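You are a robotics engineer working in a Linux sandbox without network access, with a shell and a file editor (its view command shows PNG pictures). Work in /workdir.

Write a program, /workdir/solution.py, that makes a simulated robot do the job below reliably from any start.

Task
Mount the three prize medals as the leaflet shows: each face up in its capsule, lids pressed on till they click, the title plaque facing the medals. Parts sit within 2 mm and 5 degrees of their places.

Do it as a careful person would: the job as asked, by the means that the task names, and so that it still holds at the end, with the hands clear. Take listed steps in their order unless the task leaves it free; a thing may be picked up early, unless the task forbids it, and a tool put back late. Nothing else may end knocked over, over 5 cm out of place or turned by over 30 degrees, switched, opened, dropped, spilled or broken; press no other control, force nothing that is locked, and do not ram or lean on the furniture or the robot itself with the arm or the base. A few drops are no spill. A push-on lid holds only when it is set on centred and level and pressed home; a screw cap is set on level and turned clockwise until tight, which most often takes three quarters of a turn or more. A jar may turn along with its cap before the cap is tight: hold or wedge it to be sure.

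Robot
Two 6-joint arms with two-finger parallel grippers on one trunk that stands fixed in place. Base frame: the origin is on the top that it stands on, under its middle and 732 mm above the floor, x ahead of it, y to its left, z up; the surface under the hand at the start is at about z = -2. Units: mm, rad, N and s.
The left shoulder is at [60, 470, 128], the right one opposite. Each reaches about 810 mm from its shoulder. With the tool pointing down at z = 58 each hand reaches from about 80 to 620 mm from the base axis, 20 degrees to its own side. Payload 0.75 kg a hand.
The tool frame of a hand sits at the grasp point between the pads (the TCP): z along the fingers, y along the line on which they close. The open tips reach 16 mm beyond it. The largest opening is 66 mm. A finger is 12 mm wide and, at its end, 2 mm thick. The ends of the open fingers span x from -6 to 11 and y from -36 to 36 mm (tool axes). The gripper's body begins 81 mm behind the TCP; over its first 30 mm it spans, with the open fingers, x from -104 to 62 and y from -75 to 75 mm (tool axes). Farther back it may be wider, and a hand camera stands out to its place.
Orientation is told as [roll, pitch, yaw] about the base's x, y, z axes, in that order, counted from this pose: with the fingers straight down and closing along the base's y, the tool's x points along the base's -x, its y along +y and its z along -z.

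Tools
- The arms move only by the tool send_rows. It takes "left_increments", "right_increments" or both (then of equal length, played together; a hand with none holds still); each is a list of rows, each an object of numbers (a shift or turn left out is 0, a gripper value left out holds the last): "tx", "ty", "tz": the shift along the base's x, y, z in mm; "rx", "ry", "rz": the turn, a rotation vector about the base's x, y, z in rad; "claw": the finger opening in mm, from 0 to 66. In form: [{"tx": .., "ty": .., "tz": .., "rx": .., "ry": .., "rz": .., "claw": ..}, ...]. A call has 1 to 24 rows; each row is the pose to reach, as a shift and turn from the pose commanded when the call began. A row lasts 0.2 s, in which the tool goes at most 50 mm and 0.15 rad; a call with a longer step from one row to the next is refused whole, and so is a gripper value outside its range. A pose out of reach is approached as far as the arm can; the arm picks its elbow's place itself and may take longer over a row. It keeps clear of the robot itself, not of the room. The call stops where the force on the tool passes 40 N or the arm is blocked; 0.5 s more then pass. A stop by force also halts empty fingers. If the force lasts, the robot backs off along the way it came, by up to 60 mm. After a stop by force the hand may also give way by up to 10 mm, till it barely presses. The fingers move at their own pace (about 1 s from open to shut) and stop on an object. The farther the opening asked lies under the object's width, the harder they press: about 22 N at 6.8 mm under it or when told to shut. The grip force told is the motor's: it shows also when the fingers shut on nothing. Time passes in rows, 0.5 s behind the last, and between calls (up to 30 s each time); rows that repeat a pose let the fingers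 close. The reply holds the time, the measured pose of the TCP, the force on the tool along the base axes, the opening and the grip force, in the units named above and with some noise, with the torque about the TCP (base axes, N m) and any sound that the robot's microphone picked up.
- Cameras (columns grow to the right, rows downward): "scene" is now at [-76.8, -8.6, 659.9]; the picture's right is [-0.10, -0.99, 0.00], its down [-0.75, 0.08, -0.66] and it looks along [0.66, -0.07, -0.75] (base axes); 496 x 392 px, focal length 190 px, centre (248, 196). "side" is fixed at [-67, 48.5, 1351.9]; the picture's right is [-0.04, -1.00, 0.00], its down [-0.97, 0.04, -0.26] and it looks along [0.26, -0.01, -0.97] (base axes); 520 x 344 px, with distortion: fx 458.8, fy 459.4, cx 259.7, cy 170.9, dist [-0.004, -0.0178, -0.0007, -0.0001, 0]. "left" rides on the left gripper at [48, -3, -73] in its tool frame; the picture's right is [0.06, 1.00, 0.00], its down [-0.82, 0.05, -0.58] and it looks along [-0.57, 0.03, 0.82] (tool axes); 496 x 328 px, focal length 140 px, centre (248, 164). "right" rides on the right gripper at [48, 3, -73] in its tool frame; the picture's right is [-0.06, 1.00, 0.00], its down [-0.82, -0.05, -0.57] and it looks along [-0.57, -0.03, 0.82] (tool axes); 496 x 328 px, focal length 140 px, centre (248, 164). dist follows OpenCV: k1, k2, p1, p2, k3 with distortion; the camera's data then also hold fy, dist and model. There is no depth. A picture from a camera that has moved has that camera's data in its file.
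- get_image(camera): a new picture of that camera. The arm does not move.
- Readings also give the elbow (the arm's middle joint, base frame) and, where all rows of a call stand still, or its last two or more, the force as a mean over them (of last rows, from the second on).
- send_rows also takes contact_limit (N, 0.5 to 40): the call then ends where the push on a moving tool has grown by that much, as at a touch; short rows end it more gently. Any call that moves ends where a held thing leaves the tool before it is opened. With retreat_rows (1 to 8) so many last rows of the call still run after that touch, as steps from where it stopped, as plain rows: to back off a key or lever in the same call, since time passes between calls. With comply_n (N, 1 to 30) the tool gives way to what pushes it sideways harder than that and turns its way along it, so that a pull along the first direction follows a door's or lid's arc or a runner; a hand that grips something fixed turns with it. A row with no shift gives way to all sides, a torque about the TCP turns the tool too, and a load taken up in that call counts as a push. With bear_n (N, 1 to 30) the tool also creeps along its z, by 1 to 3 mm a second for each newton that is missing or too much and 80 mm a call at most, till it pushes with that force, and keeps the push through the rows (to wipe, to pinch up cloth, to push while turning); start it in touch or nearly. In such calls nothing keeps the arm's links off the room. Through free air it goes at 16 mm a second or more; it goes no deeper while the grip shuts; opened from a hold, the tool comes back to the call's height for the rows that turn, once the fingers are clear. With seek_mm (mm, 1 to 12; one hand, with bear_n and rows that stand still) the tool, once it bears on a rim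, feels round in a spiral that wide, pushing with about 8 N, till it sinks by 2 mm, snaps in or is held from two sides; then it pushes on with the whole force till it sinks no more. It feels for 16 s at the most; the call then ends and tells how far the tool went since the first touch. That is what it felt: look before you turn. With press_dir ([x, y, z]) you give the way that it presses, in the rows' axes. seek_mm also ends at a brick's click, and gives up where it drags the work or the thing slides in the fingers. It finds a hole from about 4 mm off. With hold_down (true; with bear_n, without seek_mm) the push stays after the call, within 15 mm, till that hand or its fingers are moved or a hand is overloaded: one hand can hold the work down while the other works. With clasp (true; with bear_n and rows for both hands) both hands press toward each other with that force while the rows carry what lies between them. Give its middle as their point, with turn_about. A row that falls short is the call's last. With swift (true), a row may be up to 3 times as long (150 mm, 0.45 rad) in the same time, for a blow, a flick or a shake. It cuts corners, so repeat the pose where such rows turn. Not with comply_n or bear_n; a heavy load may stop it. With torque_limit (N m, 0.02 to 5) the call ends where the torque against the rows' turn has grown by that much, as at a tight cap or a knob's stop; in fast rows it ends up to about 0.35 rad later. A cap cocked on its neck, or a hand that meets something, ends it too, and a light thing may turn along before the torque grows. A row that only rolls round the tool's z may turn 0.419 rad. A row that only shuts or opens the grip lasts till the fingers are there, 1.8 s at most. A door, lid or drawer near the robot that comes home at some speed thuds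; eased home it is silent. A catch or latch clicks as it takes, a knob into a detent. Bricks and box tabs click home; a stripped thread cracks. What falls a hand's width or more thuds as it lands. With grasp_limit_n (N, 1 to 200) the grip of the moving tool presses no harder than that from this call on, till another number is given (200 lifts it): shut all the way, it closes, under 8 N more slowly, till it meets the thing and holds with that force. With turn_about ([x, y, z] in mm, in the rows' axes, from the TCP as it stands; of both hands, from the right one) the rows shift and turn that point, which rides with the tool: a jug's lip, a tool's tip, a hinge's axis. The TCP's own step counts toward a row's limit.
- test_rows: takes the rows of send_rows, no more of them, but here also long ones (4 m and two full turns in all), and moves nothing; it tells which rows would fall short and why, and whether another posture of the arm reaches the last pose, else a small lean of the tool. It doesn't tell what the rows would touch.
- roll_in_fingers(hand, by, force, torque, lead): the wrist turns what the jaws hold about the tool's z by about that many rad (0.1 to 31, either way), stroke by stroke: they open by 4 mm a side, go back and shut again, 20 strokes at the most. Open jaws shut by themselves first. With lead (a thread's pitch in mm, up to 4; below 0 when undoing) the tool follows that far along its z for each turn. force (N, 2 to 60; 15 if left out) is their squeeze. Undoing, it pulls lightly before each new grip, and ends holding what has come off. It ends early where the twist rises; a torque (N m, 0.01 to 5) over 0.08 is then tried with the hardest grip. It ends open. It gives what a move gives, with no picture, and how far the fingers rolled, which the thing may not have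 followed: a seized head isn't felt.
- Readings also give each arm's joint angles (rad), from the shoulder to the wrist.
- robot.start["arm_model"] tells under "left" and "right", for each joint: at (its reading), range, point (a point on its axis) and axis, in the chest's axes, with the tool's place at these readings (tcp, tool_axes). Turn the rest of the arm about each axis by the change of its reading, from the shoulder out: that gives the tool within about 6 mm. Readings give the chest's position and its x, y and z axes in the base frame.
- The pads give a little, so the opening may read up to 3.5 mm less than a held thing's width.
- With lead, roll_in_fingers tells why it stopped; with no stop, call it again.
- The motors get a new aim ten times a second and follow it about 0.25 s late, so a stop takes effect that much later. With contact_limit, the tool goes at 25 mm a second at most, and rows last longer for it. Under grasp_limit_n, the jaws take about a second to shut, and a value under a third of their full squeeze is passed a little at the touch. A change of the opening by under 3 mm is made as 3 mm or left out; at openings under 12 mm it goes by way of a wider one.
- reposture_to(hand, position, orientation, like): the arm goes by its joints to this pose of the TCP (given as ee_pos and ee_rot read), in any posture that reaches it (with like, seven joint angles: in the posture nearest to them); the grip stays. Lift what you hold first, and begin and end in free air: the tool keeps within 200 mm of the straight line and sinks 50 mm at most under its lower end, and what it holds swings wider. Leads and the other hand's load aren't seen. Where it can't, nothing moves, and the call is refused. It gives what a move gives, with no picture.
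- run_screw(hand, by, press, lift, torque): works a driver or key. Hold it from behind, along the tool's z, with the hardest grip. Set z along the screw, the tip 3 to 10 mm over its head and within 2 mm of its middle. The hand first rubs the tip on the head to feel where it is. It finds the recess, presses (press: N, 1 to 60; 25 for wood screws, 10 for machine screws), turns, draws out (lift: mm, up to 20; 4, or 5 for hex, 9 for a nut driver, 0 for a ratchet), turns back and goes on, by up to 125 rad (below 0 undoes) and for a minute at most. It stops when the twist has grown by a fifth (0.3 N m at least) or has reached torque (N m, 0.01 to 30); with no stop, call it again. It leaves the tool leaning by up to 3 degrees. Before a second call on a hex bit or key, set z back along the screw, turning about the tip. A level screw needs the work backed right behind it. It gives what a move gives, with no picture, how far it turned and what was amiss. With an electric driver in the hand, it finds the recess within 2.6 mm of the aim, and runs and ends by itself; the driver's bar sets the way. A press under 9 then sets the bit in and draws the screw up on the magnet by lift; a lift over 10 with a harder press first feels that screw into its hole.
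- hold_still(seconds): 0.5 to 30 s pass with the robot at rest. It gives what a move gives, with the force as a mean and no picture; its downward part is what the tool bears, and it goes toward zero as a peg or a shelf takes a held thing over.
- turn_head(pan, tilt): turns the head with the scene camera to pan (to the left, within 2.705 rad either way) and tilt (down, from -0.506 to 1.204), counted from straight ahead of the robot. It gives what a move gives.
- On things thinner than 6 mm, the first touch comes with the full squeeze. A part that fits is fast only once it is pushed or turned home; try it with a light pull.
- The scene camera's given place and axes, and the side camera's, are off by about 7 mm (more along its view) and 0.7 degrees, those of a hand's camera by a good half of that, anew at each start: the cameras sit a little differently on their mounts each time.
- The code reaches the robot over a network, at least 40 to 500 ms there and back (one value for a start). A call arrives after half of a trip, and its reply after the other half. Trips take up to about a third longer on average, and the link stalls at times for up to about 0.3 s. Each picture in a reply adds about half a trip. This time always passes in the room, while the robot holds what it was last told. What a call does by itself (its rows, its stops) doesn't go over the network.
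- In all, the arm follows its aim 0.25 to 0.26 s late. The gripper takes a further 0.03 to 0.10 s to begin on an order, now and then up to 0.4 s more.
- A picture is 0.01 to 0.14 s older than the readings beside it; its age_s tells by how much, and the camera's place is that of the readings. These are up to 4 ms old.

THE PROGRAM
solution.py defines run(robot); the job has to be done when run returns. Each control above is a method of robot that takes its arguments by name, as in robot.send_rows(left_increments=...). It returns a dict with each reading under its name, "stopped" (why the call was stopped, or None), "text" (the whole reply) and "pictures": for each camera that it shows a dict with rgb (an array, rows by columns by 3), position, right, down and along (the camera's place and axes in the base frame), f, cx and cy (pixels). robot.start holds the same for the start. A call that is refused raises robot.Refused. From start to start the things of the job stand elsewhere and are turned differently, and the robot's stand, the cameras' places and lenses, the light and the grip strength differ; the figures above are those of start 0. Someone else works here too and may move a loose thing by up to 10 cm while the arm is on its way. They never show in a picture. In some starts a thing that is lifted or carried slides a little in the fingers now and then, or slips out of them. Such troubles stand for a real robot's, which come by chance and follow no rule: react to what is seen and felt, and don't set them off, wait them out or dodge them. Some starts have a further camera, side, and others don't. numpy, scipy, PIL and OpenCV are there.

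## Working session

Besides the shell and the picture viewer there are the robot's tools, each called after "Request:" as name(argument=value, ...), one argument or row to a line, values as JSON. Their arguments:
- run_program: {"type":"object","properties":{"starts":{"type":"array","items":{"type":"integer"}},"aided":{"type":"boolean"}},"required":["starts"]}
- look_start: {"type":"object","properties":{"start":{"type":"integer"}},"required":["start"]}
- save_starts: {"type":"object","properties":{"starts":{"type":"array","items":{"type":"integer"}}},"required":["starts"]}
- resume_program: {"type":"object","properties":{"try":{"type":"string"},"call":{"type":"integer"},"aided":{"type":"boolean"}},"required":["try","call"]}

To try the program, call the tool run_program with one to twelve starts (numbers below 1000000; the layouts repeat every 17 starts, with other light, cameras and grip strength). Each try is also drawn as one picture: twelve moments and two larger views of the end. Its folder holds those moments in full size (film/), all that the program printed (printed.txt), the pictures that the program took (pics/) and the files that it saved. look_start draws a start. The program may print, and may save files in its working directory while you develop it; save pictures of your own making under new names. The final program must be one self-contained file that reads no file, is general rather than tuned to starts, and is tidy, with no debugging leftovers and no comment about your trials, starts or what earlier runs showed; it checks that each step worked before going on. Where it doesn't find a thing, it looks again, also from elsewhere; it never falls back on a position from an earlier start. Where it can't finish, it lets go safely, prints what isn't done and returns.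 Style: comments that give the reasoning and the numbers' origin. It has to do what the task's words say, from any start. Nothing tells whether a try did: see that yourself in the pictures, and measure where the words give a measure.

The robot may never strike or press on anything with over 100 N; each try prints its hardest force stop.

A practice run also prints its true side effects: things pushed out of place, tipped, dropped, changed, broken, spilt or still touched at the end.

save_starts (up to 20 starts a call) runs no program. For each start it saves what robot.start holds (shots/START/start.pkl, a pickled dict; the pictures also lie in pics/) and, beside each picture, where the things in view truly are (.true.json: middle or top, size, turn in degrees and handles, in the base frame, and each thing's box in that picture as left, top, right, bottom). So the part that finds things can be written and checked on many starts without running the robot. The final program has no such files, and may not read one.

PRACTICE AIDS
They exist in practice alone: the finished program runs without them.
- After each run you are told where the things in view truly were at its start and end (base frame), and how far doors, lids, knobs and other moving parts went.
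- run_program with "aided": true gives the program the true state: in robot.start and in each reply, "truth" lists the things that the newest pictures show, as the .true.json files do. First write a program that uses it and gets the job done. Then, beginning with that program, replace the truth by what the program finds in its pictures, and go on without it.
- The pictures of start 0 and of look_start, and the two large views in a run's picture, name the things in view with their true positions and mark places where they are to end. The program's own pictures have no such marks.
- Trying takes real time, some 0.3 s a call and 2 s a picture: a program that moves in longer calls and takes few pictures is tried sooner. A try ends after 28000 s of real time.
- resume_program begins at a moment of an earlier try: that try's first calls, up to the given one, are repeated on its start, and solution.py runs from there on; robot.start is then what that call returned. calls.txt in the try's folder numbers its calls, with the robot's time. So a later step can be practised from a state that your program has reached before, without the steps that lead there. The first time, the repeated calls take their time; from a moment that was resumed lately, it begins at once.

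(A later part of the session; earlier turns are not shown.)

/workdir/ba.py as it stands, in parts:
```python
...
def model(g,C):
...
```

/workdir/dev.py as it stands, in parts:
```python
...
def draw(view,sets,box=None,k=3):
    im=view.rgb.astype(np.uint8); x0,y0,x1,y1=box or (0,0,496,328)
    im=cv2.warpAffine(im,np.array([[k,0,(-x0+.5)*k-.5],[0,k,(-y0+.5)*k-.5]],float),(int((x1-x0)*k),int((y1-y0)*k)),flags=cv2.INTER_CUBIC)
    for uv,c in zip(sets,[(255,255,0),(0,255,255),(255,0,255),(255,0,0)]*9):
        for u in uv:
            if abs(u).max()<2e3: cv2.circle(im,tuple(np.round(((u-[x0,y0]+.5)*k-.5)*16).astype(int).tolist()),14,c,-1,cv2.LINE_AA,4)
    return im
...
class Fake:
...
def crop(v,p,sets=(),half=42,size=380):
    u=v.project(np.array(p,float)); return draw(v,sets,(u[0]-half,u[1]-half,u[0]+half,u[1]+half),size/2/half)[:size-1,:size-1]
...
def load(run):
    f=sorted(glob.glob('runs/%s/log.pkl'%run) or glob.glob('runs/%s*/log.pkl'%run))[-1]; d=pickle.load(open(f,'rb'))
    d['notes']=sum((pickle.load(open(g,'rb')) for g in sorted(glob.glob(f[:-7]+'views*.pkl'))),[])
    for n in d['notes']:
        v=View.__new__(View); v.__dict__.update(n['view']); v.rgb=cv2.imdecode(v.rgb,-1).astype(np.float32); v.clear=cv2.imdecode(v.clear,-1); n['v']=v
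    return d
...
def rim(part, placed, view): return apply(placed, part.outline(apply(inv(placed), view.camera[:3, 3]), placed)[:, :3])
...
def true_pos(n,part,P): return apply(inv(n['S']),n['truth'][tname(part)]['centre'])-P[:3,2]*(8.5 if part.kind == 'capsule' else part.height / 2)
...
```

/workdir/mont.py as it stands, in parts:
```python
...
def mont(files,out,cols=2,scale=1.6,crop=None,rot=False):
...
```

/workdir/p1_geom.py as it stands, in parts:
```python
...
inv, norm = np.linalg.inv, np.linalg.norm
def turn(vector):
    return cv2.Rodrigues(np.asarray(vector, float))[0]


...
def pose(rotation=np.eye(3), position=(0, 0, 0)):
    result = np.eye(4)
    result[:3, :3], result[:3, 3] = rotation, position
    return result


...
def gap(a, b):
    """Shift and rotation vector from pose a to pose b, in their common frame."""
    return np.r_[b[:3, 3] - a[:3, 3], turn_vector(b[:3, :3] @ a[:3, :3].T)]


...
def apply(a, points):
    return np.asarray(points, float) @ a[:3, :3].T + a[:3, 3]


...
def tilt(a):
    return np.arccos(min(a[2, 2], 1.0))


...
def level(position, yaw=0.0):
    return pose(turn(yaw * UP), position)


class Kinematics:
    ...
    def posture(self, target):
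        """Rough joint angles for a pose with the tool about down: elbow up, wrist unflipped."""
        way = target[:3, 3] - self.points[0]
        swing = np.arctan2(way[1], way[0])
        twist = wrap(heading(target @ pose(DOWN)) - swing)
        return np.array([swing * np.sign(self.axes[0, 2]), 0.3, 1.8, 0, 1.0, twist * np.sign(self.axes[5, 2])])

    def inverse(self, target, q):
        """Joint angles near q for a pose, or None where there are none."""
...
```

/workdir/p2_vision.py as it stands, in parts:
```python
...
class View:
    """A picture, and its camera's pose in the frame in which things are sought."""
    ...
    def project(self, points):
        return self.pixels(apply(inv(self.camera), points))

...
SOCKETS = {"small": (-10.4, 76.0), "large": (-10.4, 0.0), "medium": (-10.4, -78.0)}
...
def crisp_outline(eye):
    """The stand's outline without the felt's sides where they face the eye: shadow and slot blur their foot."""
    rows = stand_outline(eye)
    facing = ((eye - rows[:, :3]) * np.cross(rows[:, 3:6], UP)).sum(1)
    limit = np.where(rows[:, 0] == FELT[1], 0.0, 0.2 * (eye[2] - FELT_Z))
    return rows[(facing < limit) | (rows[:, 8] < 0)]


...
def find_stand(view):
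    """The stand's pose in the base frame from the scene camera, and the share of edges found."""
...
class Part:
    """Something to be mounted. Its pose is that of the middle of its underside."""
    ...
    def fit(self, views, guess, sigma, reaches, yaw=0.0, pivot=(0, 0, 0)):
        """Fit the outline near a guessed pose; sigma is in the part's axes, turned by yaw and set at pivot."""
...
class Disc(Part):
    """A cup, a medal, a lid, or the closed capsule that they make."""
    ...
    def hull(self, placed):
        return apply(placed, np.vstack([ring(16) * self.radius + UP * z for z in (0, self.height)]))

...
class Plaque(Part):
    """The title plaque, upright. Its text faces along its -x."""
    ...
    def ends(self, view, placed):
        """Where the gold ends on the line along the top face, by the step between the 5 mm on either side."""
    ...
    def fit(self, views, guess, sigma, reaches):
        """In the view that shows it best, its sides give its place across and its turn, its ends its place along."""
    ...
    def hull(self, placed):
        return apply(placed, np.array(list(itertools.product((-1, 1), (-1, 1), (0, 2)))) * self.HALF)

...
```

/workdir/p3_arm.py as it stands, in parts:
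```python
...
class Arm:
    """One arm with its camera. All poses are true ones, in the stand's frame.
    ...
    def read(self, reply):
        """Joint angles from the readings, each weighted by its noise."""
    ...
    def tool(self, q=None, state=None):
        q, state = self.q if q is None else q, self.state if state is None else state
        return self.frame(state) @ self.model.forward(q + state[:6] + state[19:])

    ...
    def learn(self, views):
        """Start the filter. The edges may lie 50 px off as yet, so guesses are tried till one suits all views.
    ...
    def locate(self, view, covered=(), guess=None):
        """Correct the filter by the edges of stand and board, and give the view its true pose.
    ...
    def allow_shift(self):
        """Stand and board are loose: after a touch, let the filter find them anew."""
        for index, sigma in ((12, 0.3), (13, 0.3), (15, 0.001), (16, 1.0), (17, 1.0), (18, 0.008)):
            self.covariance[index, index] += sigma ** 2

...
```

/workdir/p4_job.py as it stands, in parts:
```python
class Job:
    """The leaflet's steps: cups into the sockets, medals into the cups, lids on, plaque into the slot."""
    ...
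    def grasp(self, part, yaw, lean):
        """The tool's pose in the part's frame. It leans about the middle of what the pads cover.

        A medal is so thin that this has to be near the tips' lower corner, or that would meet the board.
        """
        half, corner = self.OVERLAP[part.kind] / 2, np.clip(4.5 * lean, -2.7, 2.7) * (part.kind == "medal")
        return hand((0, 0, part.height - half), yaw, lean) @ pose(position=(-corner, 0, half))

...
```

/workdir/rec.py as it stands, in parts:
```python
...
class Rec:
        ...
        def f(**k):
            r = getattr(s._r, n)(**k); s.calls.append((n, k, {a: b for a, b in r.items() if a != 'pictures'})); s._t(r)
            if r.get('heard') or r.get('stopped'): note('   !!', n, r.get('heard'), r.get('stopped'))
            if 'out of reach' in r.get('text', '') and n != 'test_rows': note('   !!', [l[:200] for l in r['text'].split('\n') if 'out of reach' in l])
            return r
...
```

View /workdir/v/a.png

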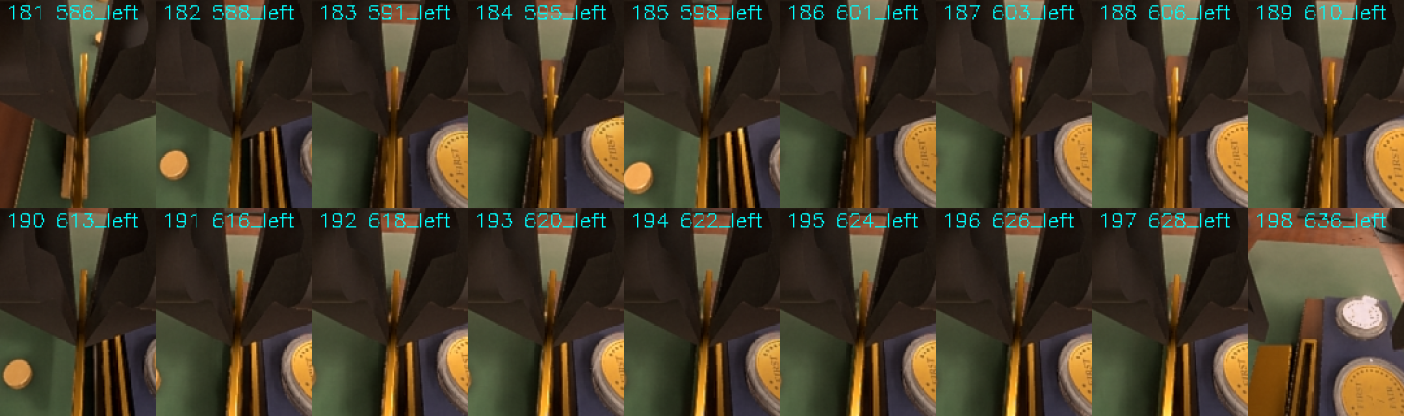

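Request:
run_program(
  starts=[202,208,209],
  aided=true,
)

```text
start 202: the program ran to its end; ended at 851 s after 514 calls; force stops 0; side effects: none; picture: runs/036_start202/film.png
truly, at the start (base frame, mm): small capsule cup middle [399.0, 243.0, 18.0], turned -88.0 degrees; bronze prize medal middle [351.0, -71.0, 25.0], turned -96.0 degrees; large capsule cup middle [280.0, 95.0, 22.0], turned 82.0 degrees; gold prize medal middle [341.0, -161.0, 25.0], turned -96.0 degrees; medium capsule cup middle [322.0, 176.0, 22.0], turned 71.0 degrees; silver prize medal middle [361.0, 23.0, 25.0], turned -96.0 degrees; title plaque middle [398.0, 140.0, 30.0], turned -96.0 degrees; small capsule lid middle [326.0, -251.0, 18.0], turned -71.0 degrees; large capsule lid middle [148.0, -344.0, 18.0], turned 175.0 degrees; medium capsule lid middle [324.0, -365.0, 18.0], turned 56.0 degrees; medal stand middle [242.0, -59.0, 27.0], turned -96.0 degrees; medal board middle [286.0, -64.0, 12.0], turned -96.0 degrees; medal leaflet middle [528.0, -125.0, 132.0], turned -95.0 degrees; sleeve heat sealer bar middle [597.0, 248.0, 96.0], turned to -0.0 degrees (shut 0.0, open 24.0); sleeve heat sealer middle [586.0, 250.0, 38.0], turned -96.0 degrees; library seal press lever middle [314.0, 512.0, 132.0], turned to -0.0 degrees (shut 0.0, open 26.0)
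truly, at the end (base frame, mm): small capsule cup middle [239.0, 18.0, 38.0], turned 150.0 degrees; bronze prize medal middle [239.0, 17.0, 44.0], turned -98.0 degrees; large capsule cup middle [231.0, -58.0, 38.0], turned 71.0 degrees; gold prize medal middle [230.0, -58.0, 44.0], turned -97.0 degrees; medium capsule cup middle [222.0, -135.0, 38.0], turned 11.0 degrees; silver prize medal middle [222.0, -135.0, 44.0], turned -96.0 degrees; title plaque middle [280.0, -63.0, 46.0], turned -96.0 degrees; small capsule lid middle [239.0, 18.0, 45.0], turned -41.0 degrees; large capsule lid middle [231.0, -58.0, 45.0], turned -170.0 degrees; medium capsule lid middle [222.0, -135.0, 45.0], turned 76.0 degrees; library seal press lever middle [314.0, 512.0, 132.0], turned to -0.0 degrees (shut 0.0, open 26.0); library seal press seal die middle [341.0, 509.0, 58.0], slid to -0.0 (shut 0.0, open 16.0); postage printer print key middle [495.0, -455.0, 130.0], slid to -0.0 (shut 0.0, open 3.0); library seal press middle [341.0, 509.0, 50.0], turned -96.0 degrees; numbering press knob middle [207.0, -634.0, 75.0], turned to -0.0 degrees (shut 0.0, open 18.0); postage printer middle [508.0, -456.0, 62.0], turned -96.0 degrees
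truly, parts that move: sleeve heat sealer bar turns from 0 (shut) to 24 (open) degrees: -0 at the start, -0 to -0 on the way, -0 at the end; library seal press lever turns from 0 (shut) to 26 (open) degrees: -0 at the start, -0 to -0 on the way, -0 at the end; library seal press seal die slides from 0 (shut) to 16 (open) mm: -0 at the start, -0 to -0 on the way, -0 at the end; postage printer print key slides from 0 (shut) to 3 (open) mm: -0 at the start, -0 to -0 on the way, -0 at the end; numbering press knob turns from 0 (shut) to 18 (open) degrees: -0 at the start, -0 to -0 on the way, -0 at the end; hole punch lever turns from 0 (shut) to 20 (open) degrees: -0 at the start, -0 to -0 on the way, -0 at the end; desk right top drawer slides from 0 (shut) to 360 (open) mm: 30.3 at the start, 30.3 to 30.3 on the way, 30.3 at the end
All three medals and the plaque are mounted.

start 208: the program ran to its end; ended at 783 s after 439 calls; force stops 0; side effects: none; picture: runs/036_start208/film.png
truly, at the start (base frame, mm): small capsule cup middle [447.0, 216.0, 21.0], turned -8.0 degrees; bronze prize medal middle [383.0, -4.0, 24.0], turned -91.0 degrees; large capsule cup middle [300.0, 188.0, 21.0], turned 31.0 degrees; gold prize medal middle [381.0, -94.0, 24.0], turned -91.0 degrees; medium capsule cup middle [328.0, 267.0, 21.0], turned -106.0 degrees; silver prize medal middle [386.0, 91.0, 24.0], turned -91.0 degrees; title plaque middle [412.0, 210.0, 28.0], turned -91.0 degrees; small capsule lid middle [405.0, -198.0, 17.0], turned 82.0 degrees; large capsule lid middle [265.0, -308.0, 17.0], turned -89.0 degrees; medium capsule lid middle [173.0, -177.0, 11.0], turned -148.0 degrees; medal stand middle [273.0, -2.0, 25.0], turned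 -91.0 degrees; medal board middle [318.0, -3.0, 10.0], turned -91.0 degrees; medal leaflet middle [586.0, -49.0, 131.0], turned -95.0 degrees; library seal press lever middle [297.0, 573.0, 131.0], turned to -0.0 degrees (shut 0.0, open 26.0); sleeve heat sealer bar middle [601.0, 335.0, 95.0], turned to -0.0 degrees (shut 0.0, open 24.0); picture postcard middle [727.0, -78.0, 307.0], turned -91.0 degrees
truly, at the end (base frame, mm): small capsule cup middle [264.0, 75.0, 37.0], turned -76.0 degrees; bronze prize medal middle [264.0, 75.0, 42.0], turned -91.0 degrees; large capsule cup middle [262.0, -1.0, 37.0], turned 17.0 degrees; gold prize medal middle [262.0, 0.0, 42.0], turned -92.0 degrees; medium capsule cup middle [260.0, -79.0, 37.0], turned -114.0 degrees; silver prize medal middle [260.0, -80.0, 42.0], turned -91.0 degrees; title plaque middle [312.0, -2.0, 44.0], turned -91.0 degrees; small capsule lid middle [264.0, 75.0, 43.0], turned 94.0 degrees; large capsule lid middle [262.0, -1.0, 43.0], turned -61.0 degrees; medium capsule lid middle [260.0, -79.0, 43.0], turned 176.0 degrees; library seal press lever middle [297.0, 573.0, 131.0], turned to -0.0 degrees (shut 0.0, open 26.0); numbering press knob middle [288.0, -577.0, 73.0], turned to -0.0 degrees (shut 0.0, open 18.0); library seal press seal die middle [324.0, 572.0, 57.0], slid to -0.0 (shut 0.0, open 16.0); library seal press middle [324.0, 572.0, 48.0], turned -91.0 degrees; numbering press middle [292.0, -577.0, 41.0], turned -91.0 degrees; postage printer print key middle [560.0, -374.0, 128.0], slid to -0.0 (shut 0.0, open 3.0)
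truly, parts that move: library seal press lever turns from 0 (shut) to 26 (open) degrees: -0 at the start, -0 to -0 on the way, -0 at the end; sleeve heat sealer bar turns from 0 (shut) to 24 (open) degrees: -0 at the start, -0 to -0 on the way, -0 at the end; library seal press seal die slides from 0 (shut) to 16 (open) mm: -0 at the start, -0 to -0 on the way, -0 at the end; numbering press knob turns from 0 (shut) to 18 (open) degrees: -0 at the start, -0 to -0 on the way, -0 at the end; postage printer print key slides from 0 (shut) to 3 (open) mm: -0 at the start, -0 to -0 on the way, -0 at the end; desk right top drawer slides from 0 (shut) to 360 (open) mm: 0 at the start, 0 to 0 on the way, 0 at the end
All three medals and the plaque are mounted.

start 209: the program ran to its end; ended at 803 s after 551 calls; force stops 0; side effects: none; picture: runs/036_start209/film.png
truly, at the start (base frame, mm): small capsule cup middle [232.0, 197.0, 20.0], turned 96.0 degrees; bronze prize medal middle [400.0, -92.0, 23.0], turned -90.0 degrees; large capsule cup middle [254.0, 124.0, 20.0], turned -170.0 degrees; gold prize medal middle [400.0, -182.0, 23.0], turned -90.0 degrees; medium capsule cup middle [415.0, 206.0, 20.0], turned -2.0 degrees; silver prize medal middle [399.0, 3.0, 23.0], turned -90.0 degrees; title plaque middle [421.0, 123.0, 27.0], turned -90.0 degrees; small capsule lid middle [392.0, -342.0, 16.0], turned -51.0 degrees; large capsule lid middle [245.0, -370.0, 16.0], turned 61.0 degrees; medium capsule lid middle [266.0, -266.0, 16.0], turned -90.0 degrees; medal stand middle [290.0, -93.0, 24.0], turned -90.0 degrees; medal board middle [335.0, -93.0, 9.0], turned -90.0 degrees; medal leaflet middle [596.0, -158.0, 130.0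], turned -88.0 degrees; library seal press lever middle [294.0, 482.0, 130.0], turned to -0.0 degrees (shut 0.0, open 26.0); sleeve heat sealer bar middle [606.0, 254.0, 93.0], turned to -0.0 degrees (shut 0.0, open 24.0); sleeve heat sealer middle [595.0, 254.0, 35.0], turned -90.0 degrees
truly, at the end (base frame, mm): small capsule cup middle [278.0, -17.0, 36.0], turned 89.0 degrees; bronze prize medal middle [278.0, -17.0, 41.0], turned -91.0 degrees; large capsule cup middle [279.0, -93.0, 36.0], turned -178.0 degrees; gold prize medal middle [278.0, -93.0, 41.0], turned -90.0 degrees; medium capsule cup middle [280.0, -172.0, 36.0], turned -67.0 degrees; silver prize medal middle [279.0, -173.0, 41.0], turned -89.0 degrees; title plaque middle [436.0, -5.0, 13.0], turned -56.0 degrees; small capsule lid middle [278.0, -17.0, 42.0], turned -9.0 degrees; large capsule lid middle [279.0, -93.0, 42.0], turned 93.0 degrees; medium capsule lid middle [280.0, -172.0, 42.0], turned -81.0 degrees; library seal press lever middle [294.0, 482.0, 130.0], turned to -0.0 degrees (shut 0.0, open 26.0); library seal press seal die middle [321.0, 482.0, 56.0], slid to -0.0 (shut 0.0, open 16.0); library seal press middle [321.0, 482.0, 47.0], turned -90.0 degrees; numbering press knob middle [324.0, -668.0, 72.0], turned to -0.0 degrees (shut 0.0, open 18.0); coin counting bank zero key middle [531.0, 539.0, 77.0], slid to -0.0 (shut 0.0, open 3.0); postage printer print key middle [589.0, -456.0, 127.0], slid to -0.0 (shut 0.0, open 3.0)
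truly, parts that move: library seal press lever turns from 0 (shut) to 26 (open) degrees: -0 at the start, -0 to -0 on the way, -0 at the end; sleeve heat sealer bar turns from 0 (shut) to 24 (open) degrees: -0 at the start, -0 to -0 on the way, -0 at the end; library seal press seal die slides from 0 (shut) to 16 (open) mm: -0 at the start, -0 to -0 on the way, -0 at the end; hole punch lever turns from 0 (shut) to 20 (open) degrees: -0 at the start, -0 to -0 on the way, -0 at the end; numbering press knob turns from 0 (shut) to 18 (open) degrees: -0 at the start, -0 to -0 on the way, -0 at the end; coin counting bank zero key slides from 0 (shut) to 3 (open) mm: -0 at the start, -0 to -0 on the way, -0 at the end; postage printer print key slides from 0 (shut) to 3 (open) mm: -0 at the start, -0 to -0 on the way, -0 at the end; desk right top drawer slides from 0 (shut) to 360 (open) mm: 0 at the start, 0 to 0 on the way, 0 at the end
title plaque: it is not to be found
Not done: title plaque
```

```bash
cd /workdir && for s in 209 208; do a=$(grep -m1 "PLAN title" runs/036_start$s/notes.txt | cut -d' ' -f1); awk -v a=$a '$1>=a' runs/036_start$s/notes.txt | grep -v "free fit" | sed -E "s/ +/ /g; s/\[ /[/g; s/miss.*//" | cut -c1-190 | head -18; echo; done; grep -E "small cup" runs/036_start202/notes.txt | cut -c1-150; grep -E "^(13|24) " runs/036_start202/notes.txt | grep -v found | cut -c1-200
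```

```text
368 face right 0 0 0.76 0.62 at [-10.6 -79.4 27.7] t0.0 TRUE [-10.9 -80.7 26.9] t0 y1
368 PLAN title plaque 2.16 left yaw -90.02 lean 0.25 direct True
372 measure 0.85 17 at [131.5 216.5 0. ] t0.0 TRUE [131.9 214.9 -0.6] t0 y0 [(2, 4), (60, 60)]
375 measure 0.65 13 at [131.6 217.7 0. ] t0.0 TRUE [131.9 214.9 -0.6] t0 y0 [(0, 0), (38, 39)]
377 TROUBLE title plaque Trouble('it does not show between the fingers')
377 PLAN title plaque 3.17 left yaw -89.68 lean 0.25 direct True
380 measure 0.85 17 at [131.2 216.5 0. ] t0.0 TRUE [131.9 214.9 -0.6] t0 y0 [(3, 4), (59, 59)]
383 measure 0.65 13 at [131.4 218. 0. ] t0.0 TRUE [131.9 214.9 -0.6] t0 y0 [(0, 0), (41, 41)]
385 pre [-0.1 -0. 0. ] 0.80 err [0.3 -2. -0.6] 
387 TROUBLE title plaque Trouble('it does not show between the fingers')
387 PLAN title plaque 4.18 left yaw -89.24 lean 0.25 direct True
390 measure 0.95 19 at [131.2 217. 0. ] t0.0 TRUE [131.9 214.9 -0.6] t0 y0 [(2, 4), (59, 59)]
393 measure 0.75 15 at [131.3 218.4 0. ] t0.0 TRUE [131.9 214.9 -0.6] t0 y0 [(0, 0), (40, 40)]
395 TROUBLE title plaque Trouble('it does not show between the fingers')
395 PLAN title plaque 5.18 left yaw -89.63 lean 0.25 direct True
398 measure 0.80 16 at [131.1 216.6 0. ] t0.0 TRUE [131.9 214.9 -0.6] t0 y0 [(1, 3), (58, 59)]
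401 measure 0.85 17 at [131.4 218.5 0. ] t0.0 TRUE [131.9 214.9 -0.6] t0 y0 [(0, 0), (40, 40)]
403 TROUBLE title plaque Trouble('it does not show between the fingers')

394 face right 0 0 0.81 0.58 at [-11.2 -78.1 27.8] t0.0 TRUE [-11.6 -78.7 26.9] t0 y0
394 PLAN title plaque 0.31 left yaw -90.15 lean 0.00 direct True
398 measure 0.80 16 at [131.4 216. 0. ] t0.0 TRUE [133.9 214.6 -0.6] t0 y0 [(3, 4), (59, 59)]
401 measure 0.95 19 at [131.7 216. 0. ] t0.0 TRUE [133.9 214.6 -0.6] t0 y0 [(0, 0), (40, 40)]
403 pre [0.1 0. 0. ] 0.80 err [0. -0.1 0.7] 
405 grip 3.40 jump [-0.3 -0.1 -0.4]
407 held [2.9 0. 35.9] d [-0.4 -0. 0.9] True at [131. 217.5 22.9] t1.3 TRUE [132.8 215.9 22.4] t0 y0 [(0, 0), (11, 11)]
409 held [3.1 0. 35.9] d [0.1 -0. -0.1] True at [63.3 -2.2 46.8] t6.3 TRUE [63.7 -3.8 46.5] t7 y0 [(8, 8), (11, 15)]
412 hover [-0.4 -0.1] 4.08 [-0.1 -0.2 -0. ] at [38.7 -4.7 35.1] t6.6 TRUE [38.8 -6.4 34.5] t7 y0 [(8, 8), (9, 15)]
414 hover [0.2 0.7] 1.31 [0.1 0.1 0.1] at [39.1 -3.5 32.3] t6.3 TRUE [38.7 -5.3 32.5] t7 y0 [(8, 8), (11, 15)]
415 bite [-0.4 0.5 -4.4] F [0.6 0. 1.4]
416 slid [-0.6 6. -5.9] of [-0. 8. -0.] F [-0.4 1. -0.9]
418 sunk [-1. 2.1 3.9] tips 39.71 F [-1.4 2.2 4.4] at [37.8 2.1 19.9] t3.9 TRUE [37.6 0.3 19.4] t5 y-1
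429 touch -0.64 F [-4.7 10.1 6.8] at [38.8 0. 16. ] t0.0 TRUE [38.7 0.4 15.4] t0 y0
433 verify 0.98 [-0.2 0.1 -0.5] at [-10.6 0.1 15.5] t1.2 TRUE [-11.2 0.2 15.9] t0 [(52, 54), (34, 35)]
435 verify 1.00 [-0.5 0.7 -0.2] at [-10.9 76.7 15.8] t0.3 TRUE [-11.1 76.3 15.9] t0 [(62, 67), (38, 38)]
438 verify 0.97 [-0.6 -0.3 0.5] at [-11. -78.3 16.5] t2.3 TRUE [-11.3 -77.7 15.9] t0 [(58, 67), (37, 39)]
439 END real 885.64 cpu 51.16

99 found small cup 0.14 0.77 at [121.5 312.5   0.1] t44.6 TRUE [124.4 311.7  -1.7] t44
99 PLAN small cup 1.57 left yaw 58.02 lean 0.12 direct True
13 left mount 0.85 [-0.   3.2 -7.6]
13   learnt 2 0.94
13 left [ 0.1  0.1  0.4 -0.6  0.1 -0.8] [0.7 0.3 0. ] [[(114, 116), (54, 54)], [(78, 85), (38, 40)], [(102, 108), (29, 32)], [(146, 157), (16, 23)], [(0, 0), (39, 41)]]
24 right mount 0.88 [-0.9  4.1 -3.7]
24   learnt 2 0.91
24 right [ 0.1 -0.3  0.6 -0.2 -2.   1.8] [-1.6  0.3  0. ] [[(130, 139), (55, 56)], [(89, 99), (36, 42)], [(95, 106), (28, 31)], [(110, 133), (31, 33)], [(0, 0), (40, 41)]]
24 PLAN large cup 0.26 left yaw -52.98 lean 0.12 direct True
```

```bash
cd /workdir && awk '$1>=403' runs/036_start209/notes.txt | grep -E "PLAN|TROUBLE|held|grip" | sed -E "s/ +/ /g; s/\[ /[/g; s/miss.*//" | cut -c1-150 | tail -12; cat > z1.py <<'E'
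exec(open('dev.py').read())
d=load(sys.argv[1]); P=Plaque(); ims=[]
for m in d['notes']:
    if int(sys.argv[2])<=m['n']<=int(sys.argv[3]) and m['tag'] in('pre','measure','held'):
        v=m['v']; g=m['poses'][P.name]; f=Part.fit(P,[v],g,(1.5,1.5,.3,.005,.005,.01),(3,2,2)); print(m['n'],m['tag'],f.share,P.ends(v,f.pose))
        ims.append(crop(v,apply(g,(0,0,25)),[v.project(rim(P,f.pose,v)),v.project(apply(f.pose,[(0,-43.7,32),(0,43.7,32)]))],70,420))
mont(ims[:3],'v/a.png',3,1)
E
python3 z1.py 036_start209 380 385; grep -h "title plaque Trouble" runs/0[23][0-9]_*/notes.txt -c | sort | uniq -c; grep -l "plaque Trouble('it does not show" runs/*/notes.txt
```

```text
403 PLAN title plaque 6.18 left yaw -89.85 lean 0.25 direct True
411 TROUBLE title plaque Trouble('it does not show between the fingers')
411 PLAN title plaque 7.18 left yaw -90.32 lean 0.25 direct True
423 TROUBLE title plaque Trouble('it does not show between the fingers')
423 PLAN title plaque 8.17 left yaw -90.33 lean 0.25 direct True
435 grip 3.10 jump [0.8 0.3 0. ]
437 held [10.7 0. 33.7] d [2.4 -0.6 -5.7] True at [130.8 221.9 22.5] t5.3 TRUE [130.9 215.5 22.5] t0 y1 [(0, 0), (10, 10)]
437 TROUBLE title plaque Trouble('out of reach')
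437 TROUBLE title plaque Trouble('out of reach')
439 held [8.9 0. 33.9] d [-1.8 0.2 -2.5] True at [127.8 78. 17.6] t2.5 TRUE [130.9 74.4 16.4] t5 y36 [(0, 0), (8, 8)]
441 held [4.2 -0. 34.6] d [-4.7 0.6 -7. ] True at [131.1 74.4 7.4] t9.2 TRUE [132. 72.9 6.6] t6 y36 [(0, 0), (6, 6)]
447 TROUBLE title plaque Trouble('it is not where it was')
380 measure 0.9 [-46.   43.5]
383 measure 0.75 [-43.5  47. ]
385 pre 0.8 [-45.75  46.  ]
     99 0
     11 1
      1 2
      1 3
      1 9
runs/036_start209/notes.txt
```

View /workdir/v/a.png

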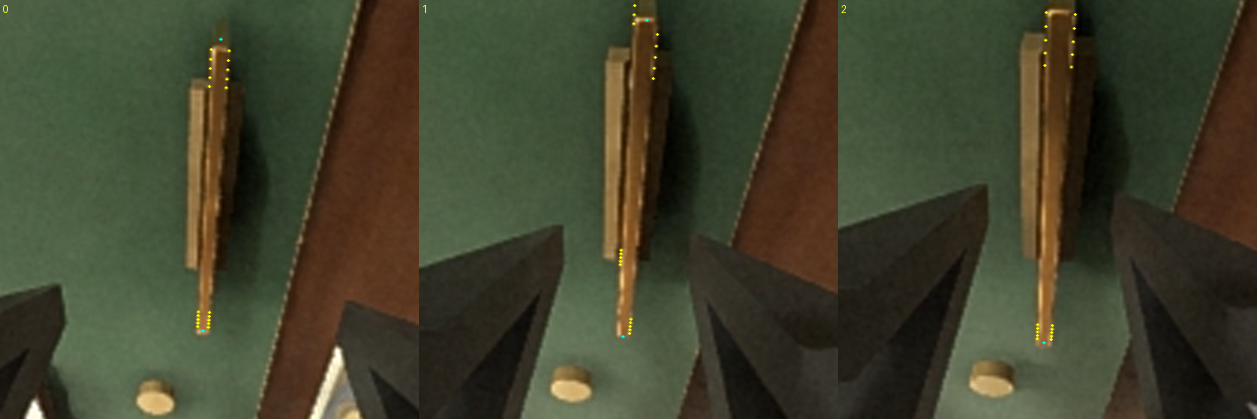

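```bash
cd /workdir
python3 - <<'E'
exec(open('dev.py').read())
for n in (586,588,591,595,598,601,606,610,613,616,622,628,633,634,636):
    try: j=json.load(open('keep/035_start208/pics/%d_left.json'%n))
    except: continue
    print(n,j['position'],np.array(j['right']),np.array(j['along']))
E
python3 - <<'E'
import cv2,numpy as np
I=[cv2.imread('/workdir/keep/035_start208/pics/%d_left.png'%n)[::-1,::-1] for n in (606,610,613)]
cv2.imwrite('/workdir/v/a.png',np.hstack(I))
E
```

```text
586 [405.8, 254.1, 145.6] [1.   0.06 0.02] [ 0.05 -0.57 -0.82]
588 [331.6, 49.5, 161.9] [1.   0.07 0.01] [ 0.05 -0.66 -0.75]
591 [307.8, 56.1, 143.7] [1.   0.06 0.  ] [ 0.05 -0.75 -0.66]
595 [307.6, 58.1, 139.9] [ 1.    0.07 -0.01] [ 0.04 -0.73 -0.69]
598 [331.1, 57.1, 155.3] [ 1.    0.07 -0.  ] [ 0.05 -0.75 -0.66]
601 [307.6, 47.0, 150.2] [1.   0.07 0.01] [ 0.05 -0.66 -0.75]
606 [308.3, 47.0, 151.1] [1.   0.06 0.01] [ 0.05 -0.66 -0.75]
610 [307.8, 41.9, 143.9] [ 1.    0.07 -0.  ] [ 0.05 -0.68 -0.74]
613 [332.0, 47.7, 163.0] [1.   0.07 0.01] [ 0.05 -0.66 -0.75]
616 [313.5, 58.3, 143.5] [1.   0.07 0.  ] [ 0.06 -0.77 -0.64]
622 [312.6, 58.4, 144.0] [1.   0.06 0.  ] [ 0.05 -0.76 -0.65]
628 [311.4, 56.5, 143.0] [ 1.    0.06 -0.  ] [ 0.05 -0.77 -0.64]
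636 [296.7, 50.7, 171.3] [ 1.    0.04 -0.03] [ 0.01 -0.75 -0.66]
```

View /workdir/v/a.png

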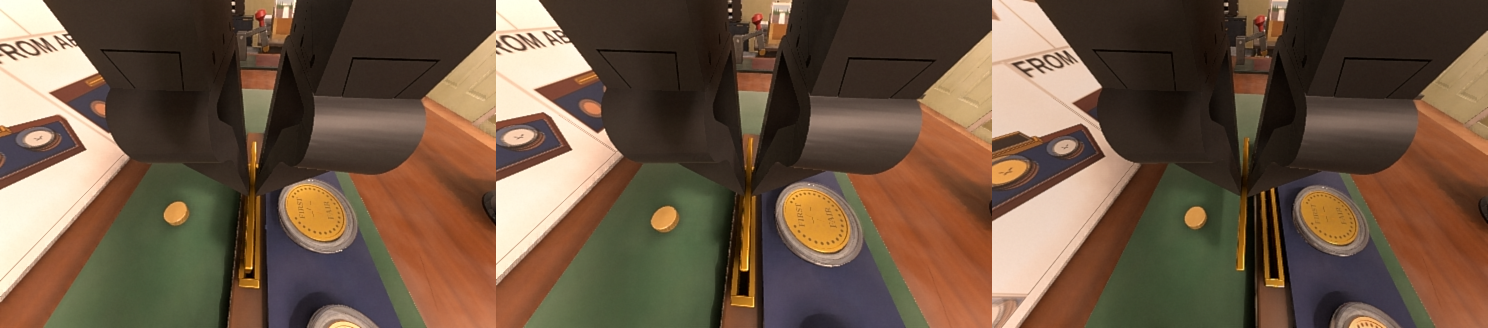

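```bash
cd /workdir && cat > z2.py <<'E'
# collect all plaque views into plq.pkl
exec(open('dev.py').read())
O=[]
for r in sorted(glob.glob('runs/02[4-9]_*')+glob.glob('runs/03[0-6]_*')):
    if not glob.glob(r+'/views*') or not glob.glob(r+'/log.pkl'): continue
    N=sum((pickle.load(open(g,'rb')) for g in sorted(glob.glob(r+'/views*.pkl'))[-3:]),[]); pre=None
    for i,m in enumerate(N):
        if m['tag']=='pre': pre=m; last=[k for k in N[max(i-4,0):i] if k['tag']=='measure'][-2:]
        if m['held'] and 'plaque' in m['held'][0][0] and pre is not None:
            if 'run' not in pre:
                for k in last+[pre]: k['run']=r[5:]; O.append(k)
            h=inv(pre['view']['tool'])@pre['poses']['title plaque']; g=m['held'][0][1]
            f=gap(g,h)*(1,0,1,0,1,0); m['h0']=pose(turn(f[3:])@g[:3,:3],g[:3,3]+f[:3]); m['run']=r[5:]; O.append(m)
print(len(O))
for i in range(0,len(O),100): pickle.dump(O[i:i+100],open('keep/plq%02d.pkl'%(i//100),'wb'))
E
python3 z2.py; cat >> dev.py <<'E'
def plq(tags):
    for f in sorted(glob.glob('keep/plq*.pkl')):
        for n in pickle.load(open(f,'rb')):
            if n['tag'] in tags:
                v=View.__new__(View); v.__dict__.update(n['view']); v.rgb=cv2.imdecode(v.rgb,-1).astype(np.float32); v.clear=cv2.imdecode(v.clear,-1); n['v']=v; yield n
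E
cat > z3.py <<'E'
exec(open('dev.py').read())
P=Plaque(); R=[]
for m in plq(['held']):
    v=m['v']; p0=v.tool@m['h0']; p1=v.tool@m['held'][0][1]; t=m['truth']['title plaque']['tilt']
    e=P.ends(v,p0); e=np.array([np.nan]*2) if e is None else e-(-43.7,43.7)
    R.append(np.r_[(p0[:3,3]-true_pos(m,P,p0))[1:],tilt(p0)*57.3-t,(p1[:3,3]-true_pos(m,P,p1))[1:],tilt(p1)*57.3-t,e])
    if abs(R[-1][:6]).max()>3.5: print(m['run'],m['n'],R[-1].round(1))
R=np.array(R); print(len(R)); print(np.nanmedian(R,0)); print(np.nanpercentile(abs(R-np.nanmedian(R,0)),68,axis=0));print(np.nanpercentile(abs(R-np.nanmedian(R,0)),95,axis=0))
E
python3 z3.py | tail -42
```

```text
978
024_start114 493 [ 0.7  2.1  1.8  3.5  1.9 -1.3  4.7  1.5]
024_start114 505 [0.7 2.2 4.3 4.4 1.9 0.6 6.  2.3]
024_start114 531 [ 0.   6.6  5.3  6.   6.1 -0.5 11.7  3.3]
024_start114 549 [-0.8  7.6 13.8  7.4  5.9  0.6 19.2  8. ]
024_start114 561 [ 0.4  7.2  3.6  5.8  6.  -3.4 10.7  3.3]
024_start114 573 [ 1.4  6.2  4.2  6.8  4.6 -3.3 11.2  2.8]
024_start114 589 [ 0.6  6.3  4.8  6.5  4.6 -3.3 12.   4. ]
024_start114 605 [ 1.3  6.7  5.1  6.9  5.1 -3.2 12.   3.3]
024_start114 615 [ 1.4  6.2  5.3  6.9  4.5 -3.  11.5  3.5]
024_start114 625 [ 0.4  5.8 11.2  7.7  3.9 -0.6 16.   7. ]
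024_start114 639 [ 0.5  5.5  8.9  6.9  3.2 -1.4 14.   4.3]
024_start120 453 [-0.6 -0.1  5.   0.4 -0.4  1.   4.7 -0.7]
025_start124 400 [ 3.3  0.6 -0.2  3.7  0.8 -1.4  1.2 -0.5]
025_start127 423 [ 0.2 -0.4  6.5  2.6 -0.7  2.8  4.7  2.8]
025_start131 404 [-1.3 -0.4  3.8 -1.2  0.3  1.7  0.7 -1. ]
026_start147 455 [ 0.1  4.4  0.5  2.3  4.5 -5.6  5.7  0.3]
032_start182 918 [ 0.8  5.2  0.4  3.6  5.1 -4.6  6.5  0.8]
036_start209 437 [ 2.6  0.1  0.5  6.4  0.   5.3 -1.5  3. ]
036_start209 439 [ 1.5  1.   0.7  3.7  1.2 -2.5 -7.   6. ]
226
[ 0.59  0.13  0.15  0.84  0.25  0.36 -0.3   0.05]
[1.2  0.58 0.47 1.12 0.62 0.83 1.5  0.75]
[2.46 2.21 3.57 3.55 2.25 2.43 6.62 2.75]
```

```bash
cd /workdir && cat > z4.py <<'E'
exec(open('dev.py').read())
import os
start=pickle.load(open('runs/036_start208/log.pkl','rb'))['start']; D='keep/035_start208/pics/'
def pic(f): return dict(json.load(open(f[:-3]+'json')),rgb=cv2.imread(f)[...,::-1])
arm=Arm(Fake(start),'left'); arm.base=inv(find_stand(View(pic(sorted(glob.glob(D+'*scene.png'))[1])))[0]); q=arm.rest
def view(f,w):
    global q
    v=View(pic(f)); T=v.camera@inv(arm.nominal_mount); v.q=q=arm.model.inverse(T,arm.model.posture(T)); v.width=w; return v
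F=sorted(glob.glob(D+'*left.png')); arm.learn([view(f,66) for f in F[1:6]])
caps=[Disc('capsule',s).hull(level((*SOCKETS[s],16))) for s in SOCKETS]; P=Plaque(); J=Job(Fake(start)); held=inv(J.grasp(P,-np.pi/2,0))
for k in range(int(sys.argv[1])): arm.allow_shift()
ims=[]
for f in F:
    n=int(f[len(D):][:3])
    if not 570<n<630: continue
    v=view(f,66 if n<579 else 30 if n<585 else 3.4)
    arm.locate(v,caps+[P.hull(arm.tool(v.q)@held if n>585 else level((132,215,0)))])
    pl=v.tool@held
    print(n,v.info,arm.state[16:19]*(1,1,57),np.sqrt(np.diag(arm.covariance))[16:19]*(1,1,57),pl[:3,3],P.ends(v,pl) if n>585 else '')
    if n in(588,598,613): ims.append(draw(v,[v.project(crisp_outline(v.camera[:3,3])[:,:3]),v.project(apply(pl,[(0,y,32) for y in P.ends(v,pl)]))],(100,20,330,220),2))
mont(ims,'v/a.png',3,1)
E
python3 z4.py 9
```

```text
left mount 0.95 [2.8  1.95 2.02]
  learnt 2 0.89
577 [(4, 5), (59, 59)] [-1.52 -0.2  -0.2 ] [3.   1.52 1.36] [129.51 212.17  51.45] 
580 [(0, 0), (40, 40)] [-1.49 -0.28 -0.2 ] [3.   1.51 1.36] [131.98 214.56  18.  ] 
582 [(0, 0), (35, 35)] [-1.49 -0.26 -0.2 ] [3.   1.51 1.36] [131.09 213.87  -0.79] 
586 [(0, 0), (10, 10)] [-1.49 -0.26 -0.2 ] [3.   1.51 1.36] [129.94 215.42  22.44] [-44.5   43.75]
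588 [(9, 9), (15, 15)] [-1.49 -0.26 -0.2 ] [3.   1.51 1.36] [62.18 -2.14 45.36] [-38.25  44.  ]
591 [(8, 8), (12, 12)] [-1.49 -0.26 -0.2 ] [3.   1.51 1.36] [38.59 -8.87 34.86] [-33.5   44.75]
595 [(9, 9), (14, 14)] [-1.49 -0.26 -0.2 ] [3.   1.51 1.36] [37.52 -2.96 28.42] [-34.25  49.  ]
598 [(9, 9), (15, 15)] [-1.49 -0.26 -0.2 ] [3.   1.51 1.36] [61.58 -6.68 46.  ] [-33.5  44. ]
601 [(9, 9), (13, 13)] [-1.49 -0.26 -0.2 ] [3.   1.51 1.36] [38.46 -4.45 33.29] [-43.    42.75]
603 [(8, 8), (12, 14)] [-1.49 -0.26 -0.2 ] [3.   1.51 1.36] [40.99 -4.9  34.1 ] [-42.25  50.  ]
606 [(9, 9), (13, 13)] [-1.49 -0.26 -0.2 ] [3.   1.51 1.36] [38.93 -4.27 34.1 ] [-42.75  44.25]
610 [(7, 8), (13, 13)] [-1.49 -0.26 -0.2 ] [3.   1.51 1.36] [ 38.01 -11.92  28.27] [-38.5   44.75]
613 [(9, 9), (15, 15)] [-1.49 -0.26 -0.2 ] [3.   1.51 1.36] [62.14 -3.08 46.03] [-37.25  44.25]
616 [(8, 8), (14, 14)] [-1.49 -0.26 -0.2 ] [3.   1.51 1.36] [45.38 -8.34 35.97] [-36.75  43.  ]
618 [(7, 7), (13, 13)] [-1.49 -0.26 -0.2 ] [3.   1.51 1.36] [44.85 -6.74 33.59] [-36.75  50.25]
620 [(7, 7), (13, 13)] [-1.49 -0.26 -0.2 ] [3.   1.51 1.36] [44.11 -7.89 35.61] [-36.75  34.5 ]
622 [(7, 7), (13, 13)] [-1.49 -0.26 -0.2 ] [3.   1.51 1.36] [43.44 -7.74 36.04] [-36.75  53.25]
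624 [(9, 9), (14, 14)] [-1.49 -0.26 -0.2 ] [3.   1.51 1.36] [43.56 -8.92 35.59] [-36.25  54.25]
626 [(7, 7), (14, 14)] [-1.49 -0.26 -0.2 ] [3.   1.51 1.36] [43.03 -9.79 35.79] [-35.5   54.75]
628 [(8, 8), (14, 14)] [-1.49 -0.26 -0.2 ] [3.   1.51 1.36] [ 42.25 -10.29  35.51] [-33.25  55.  ]
```

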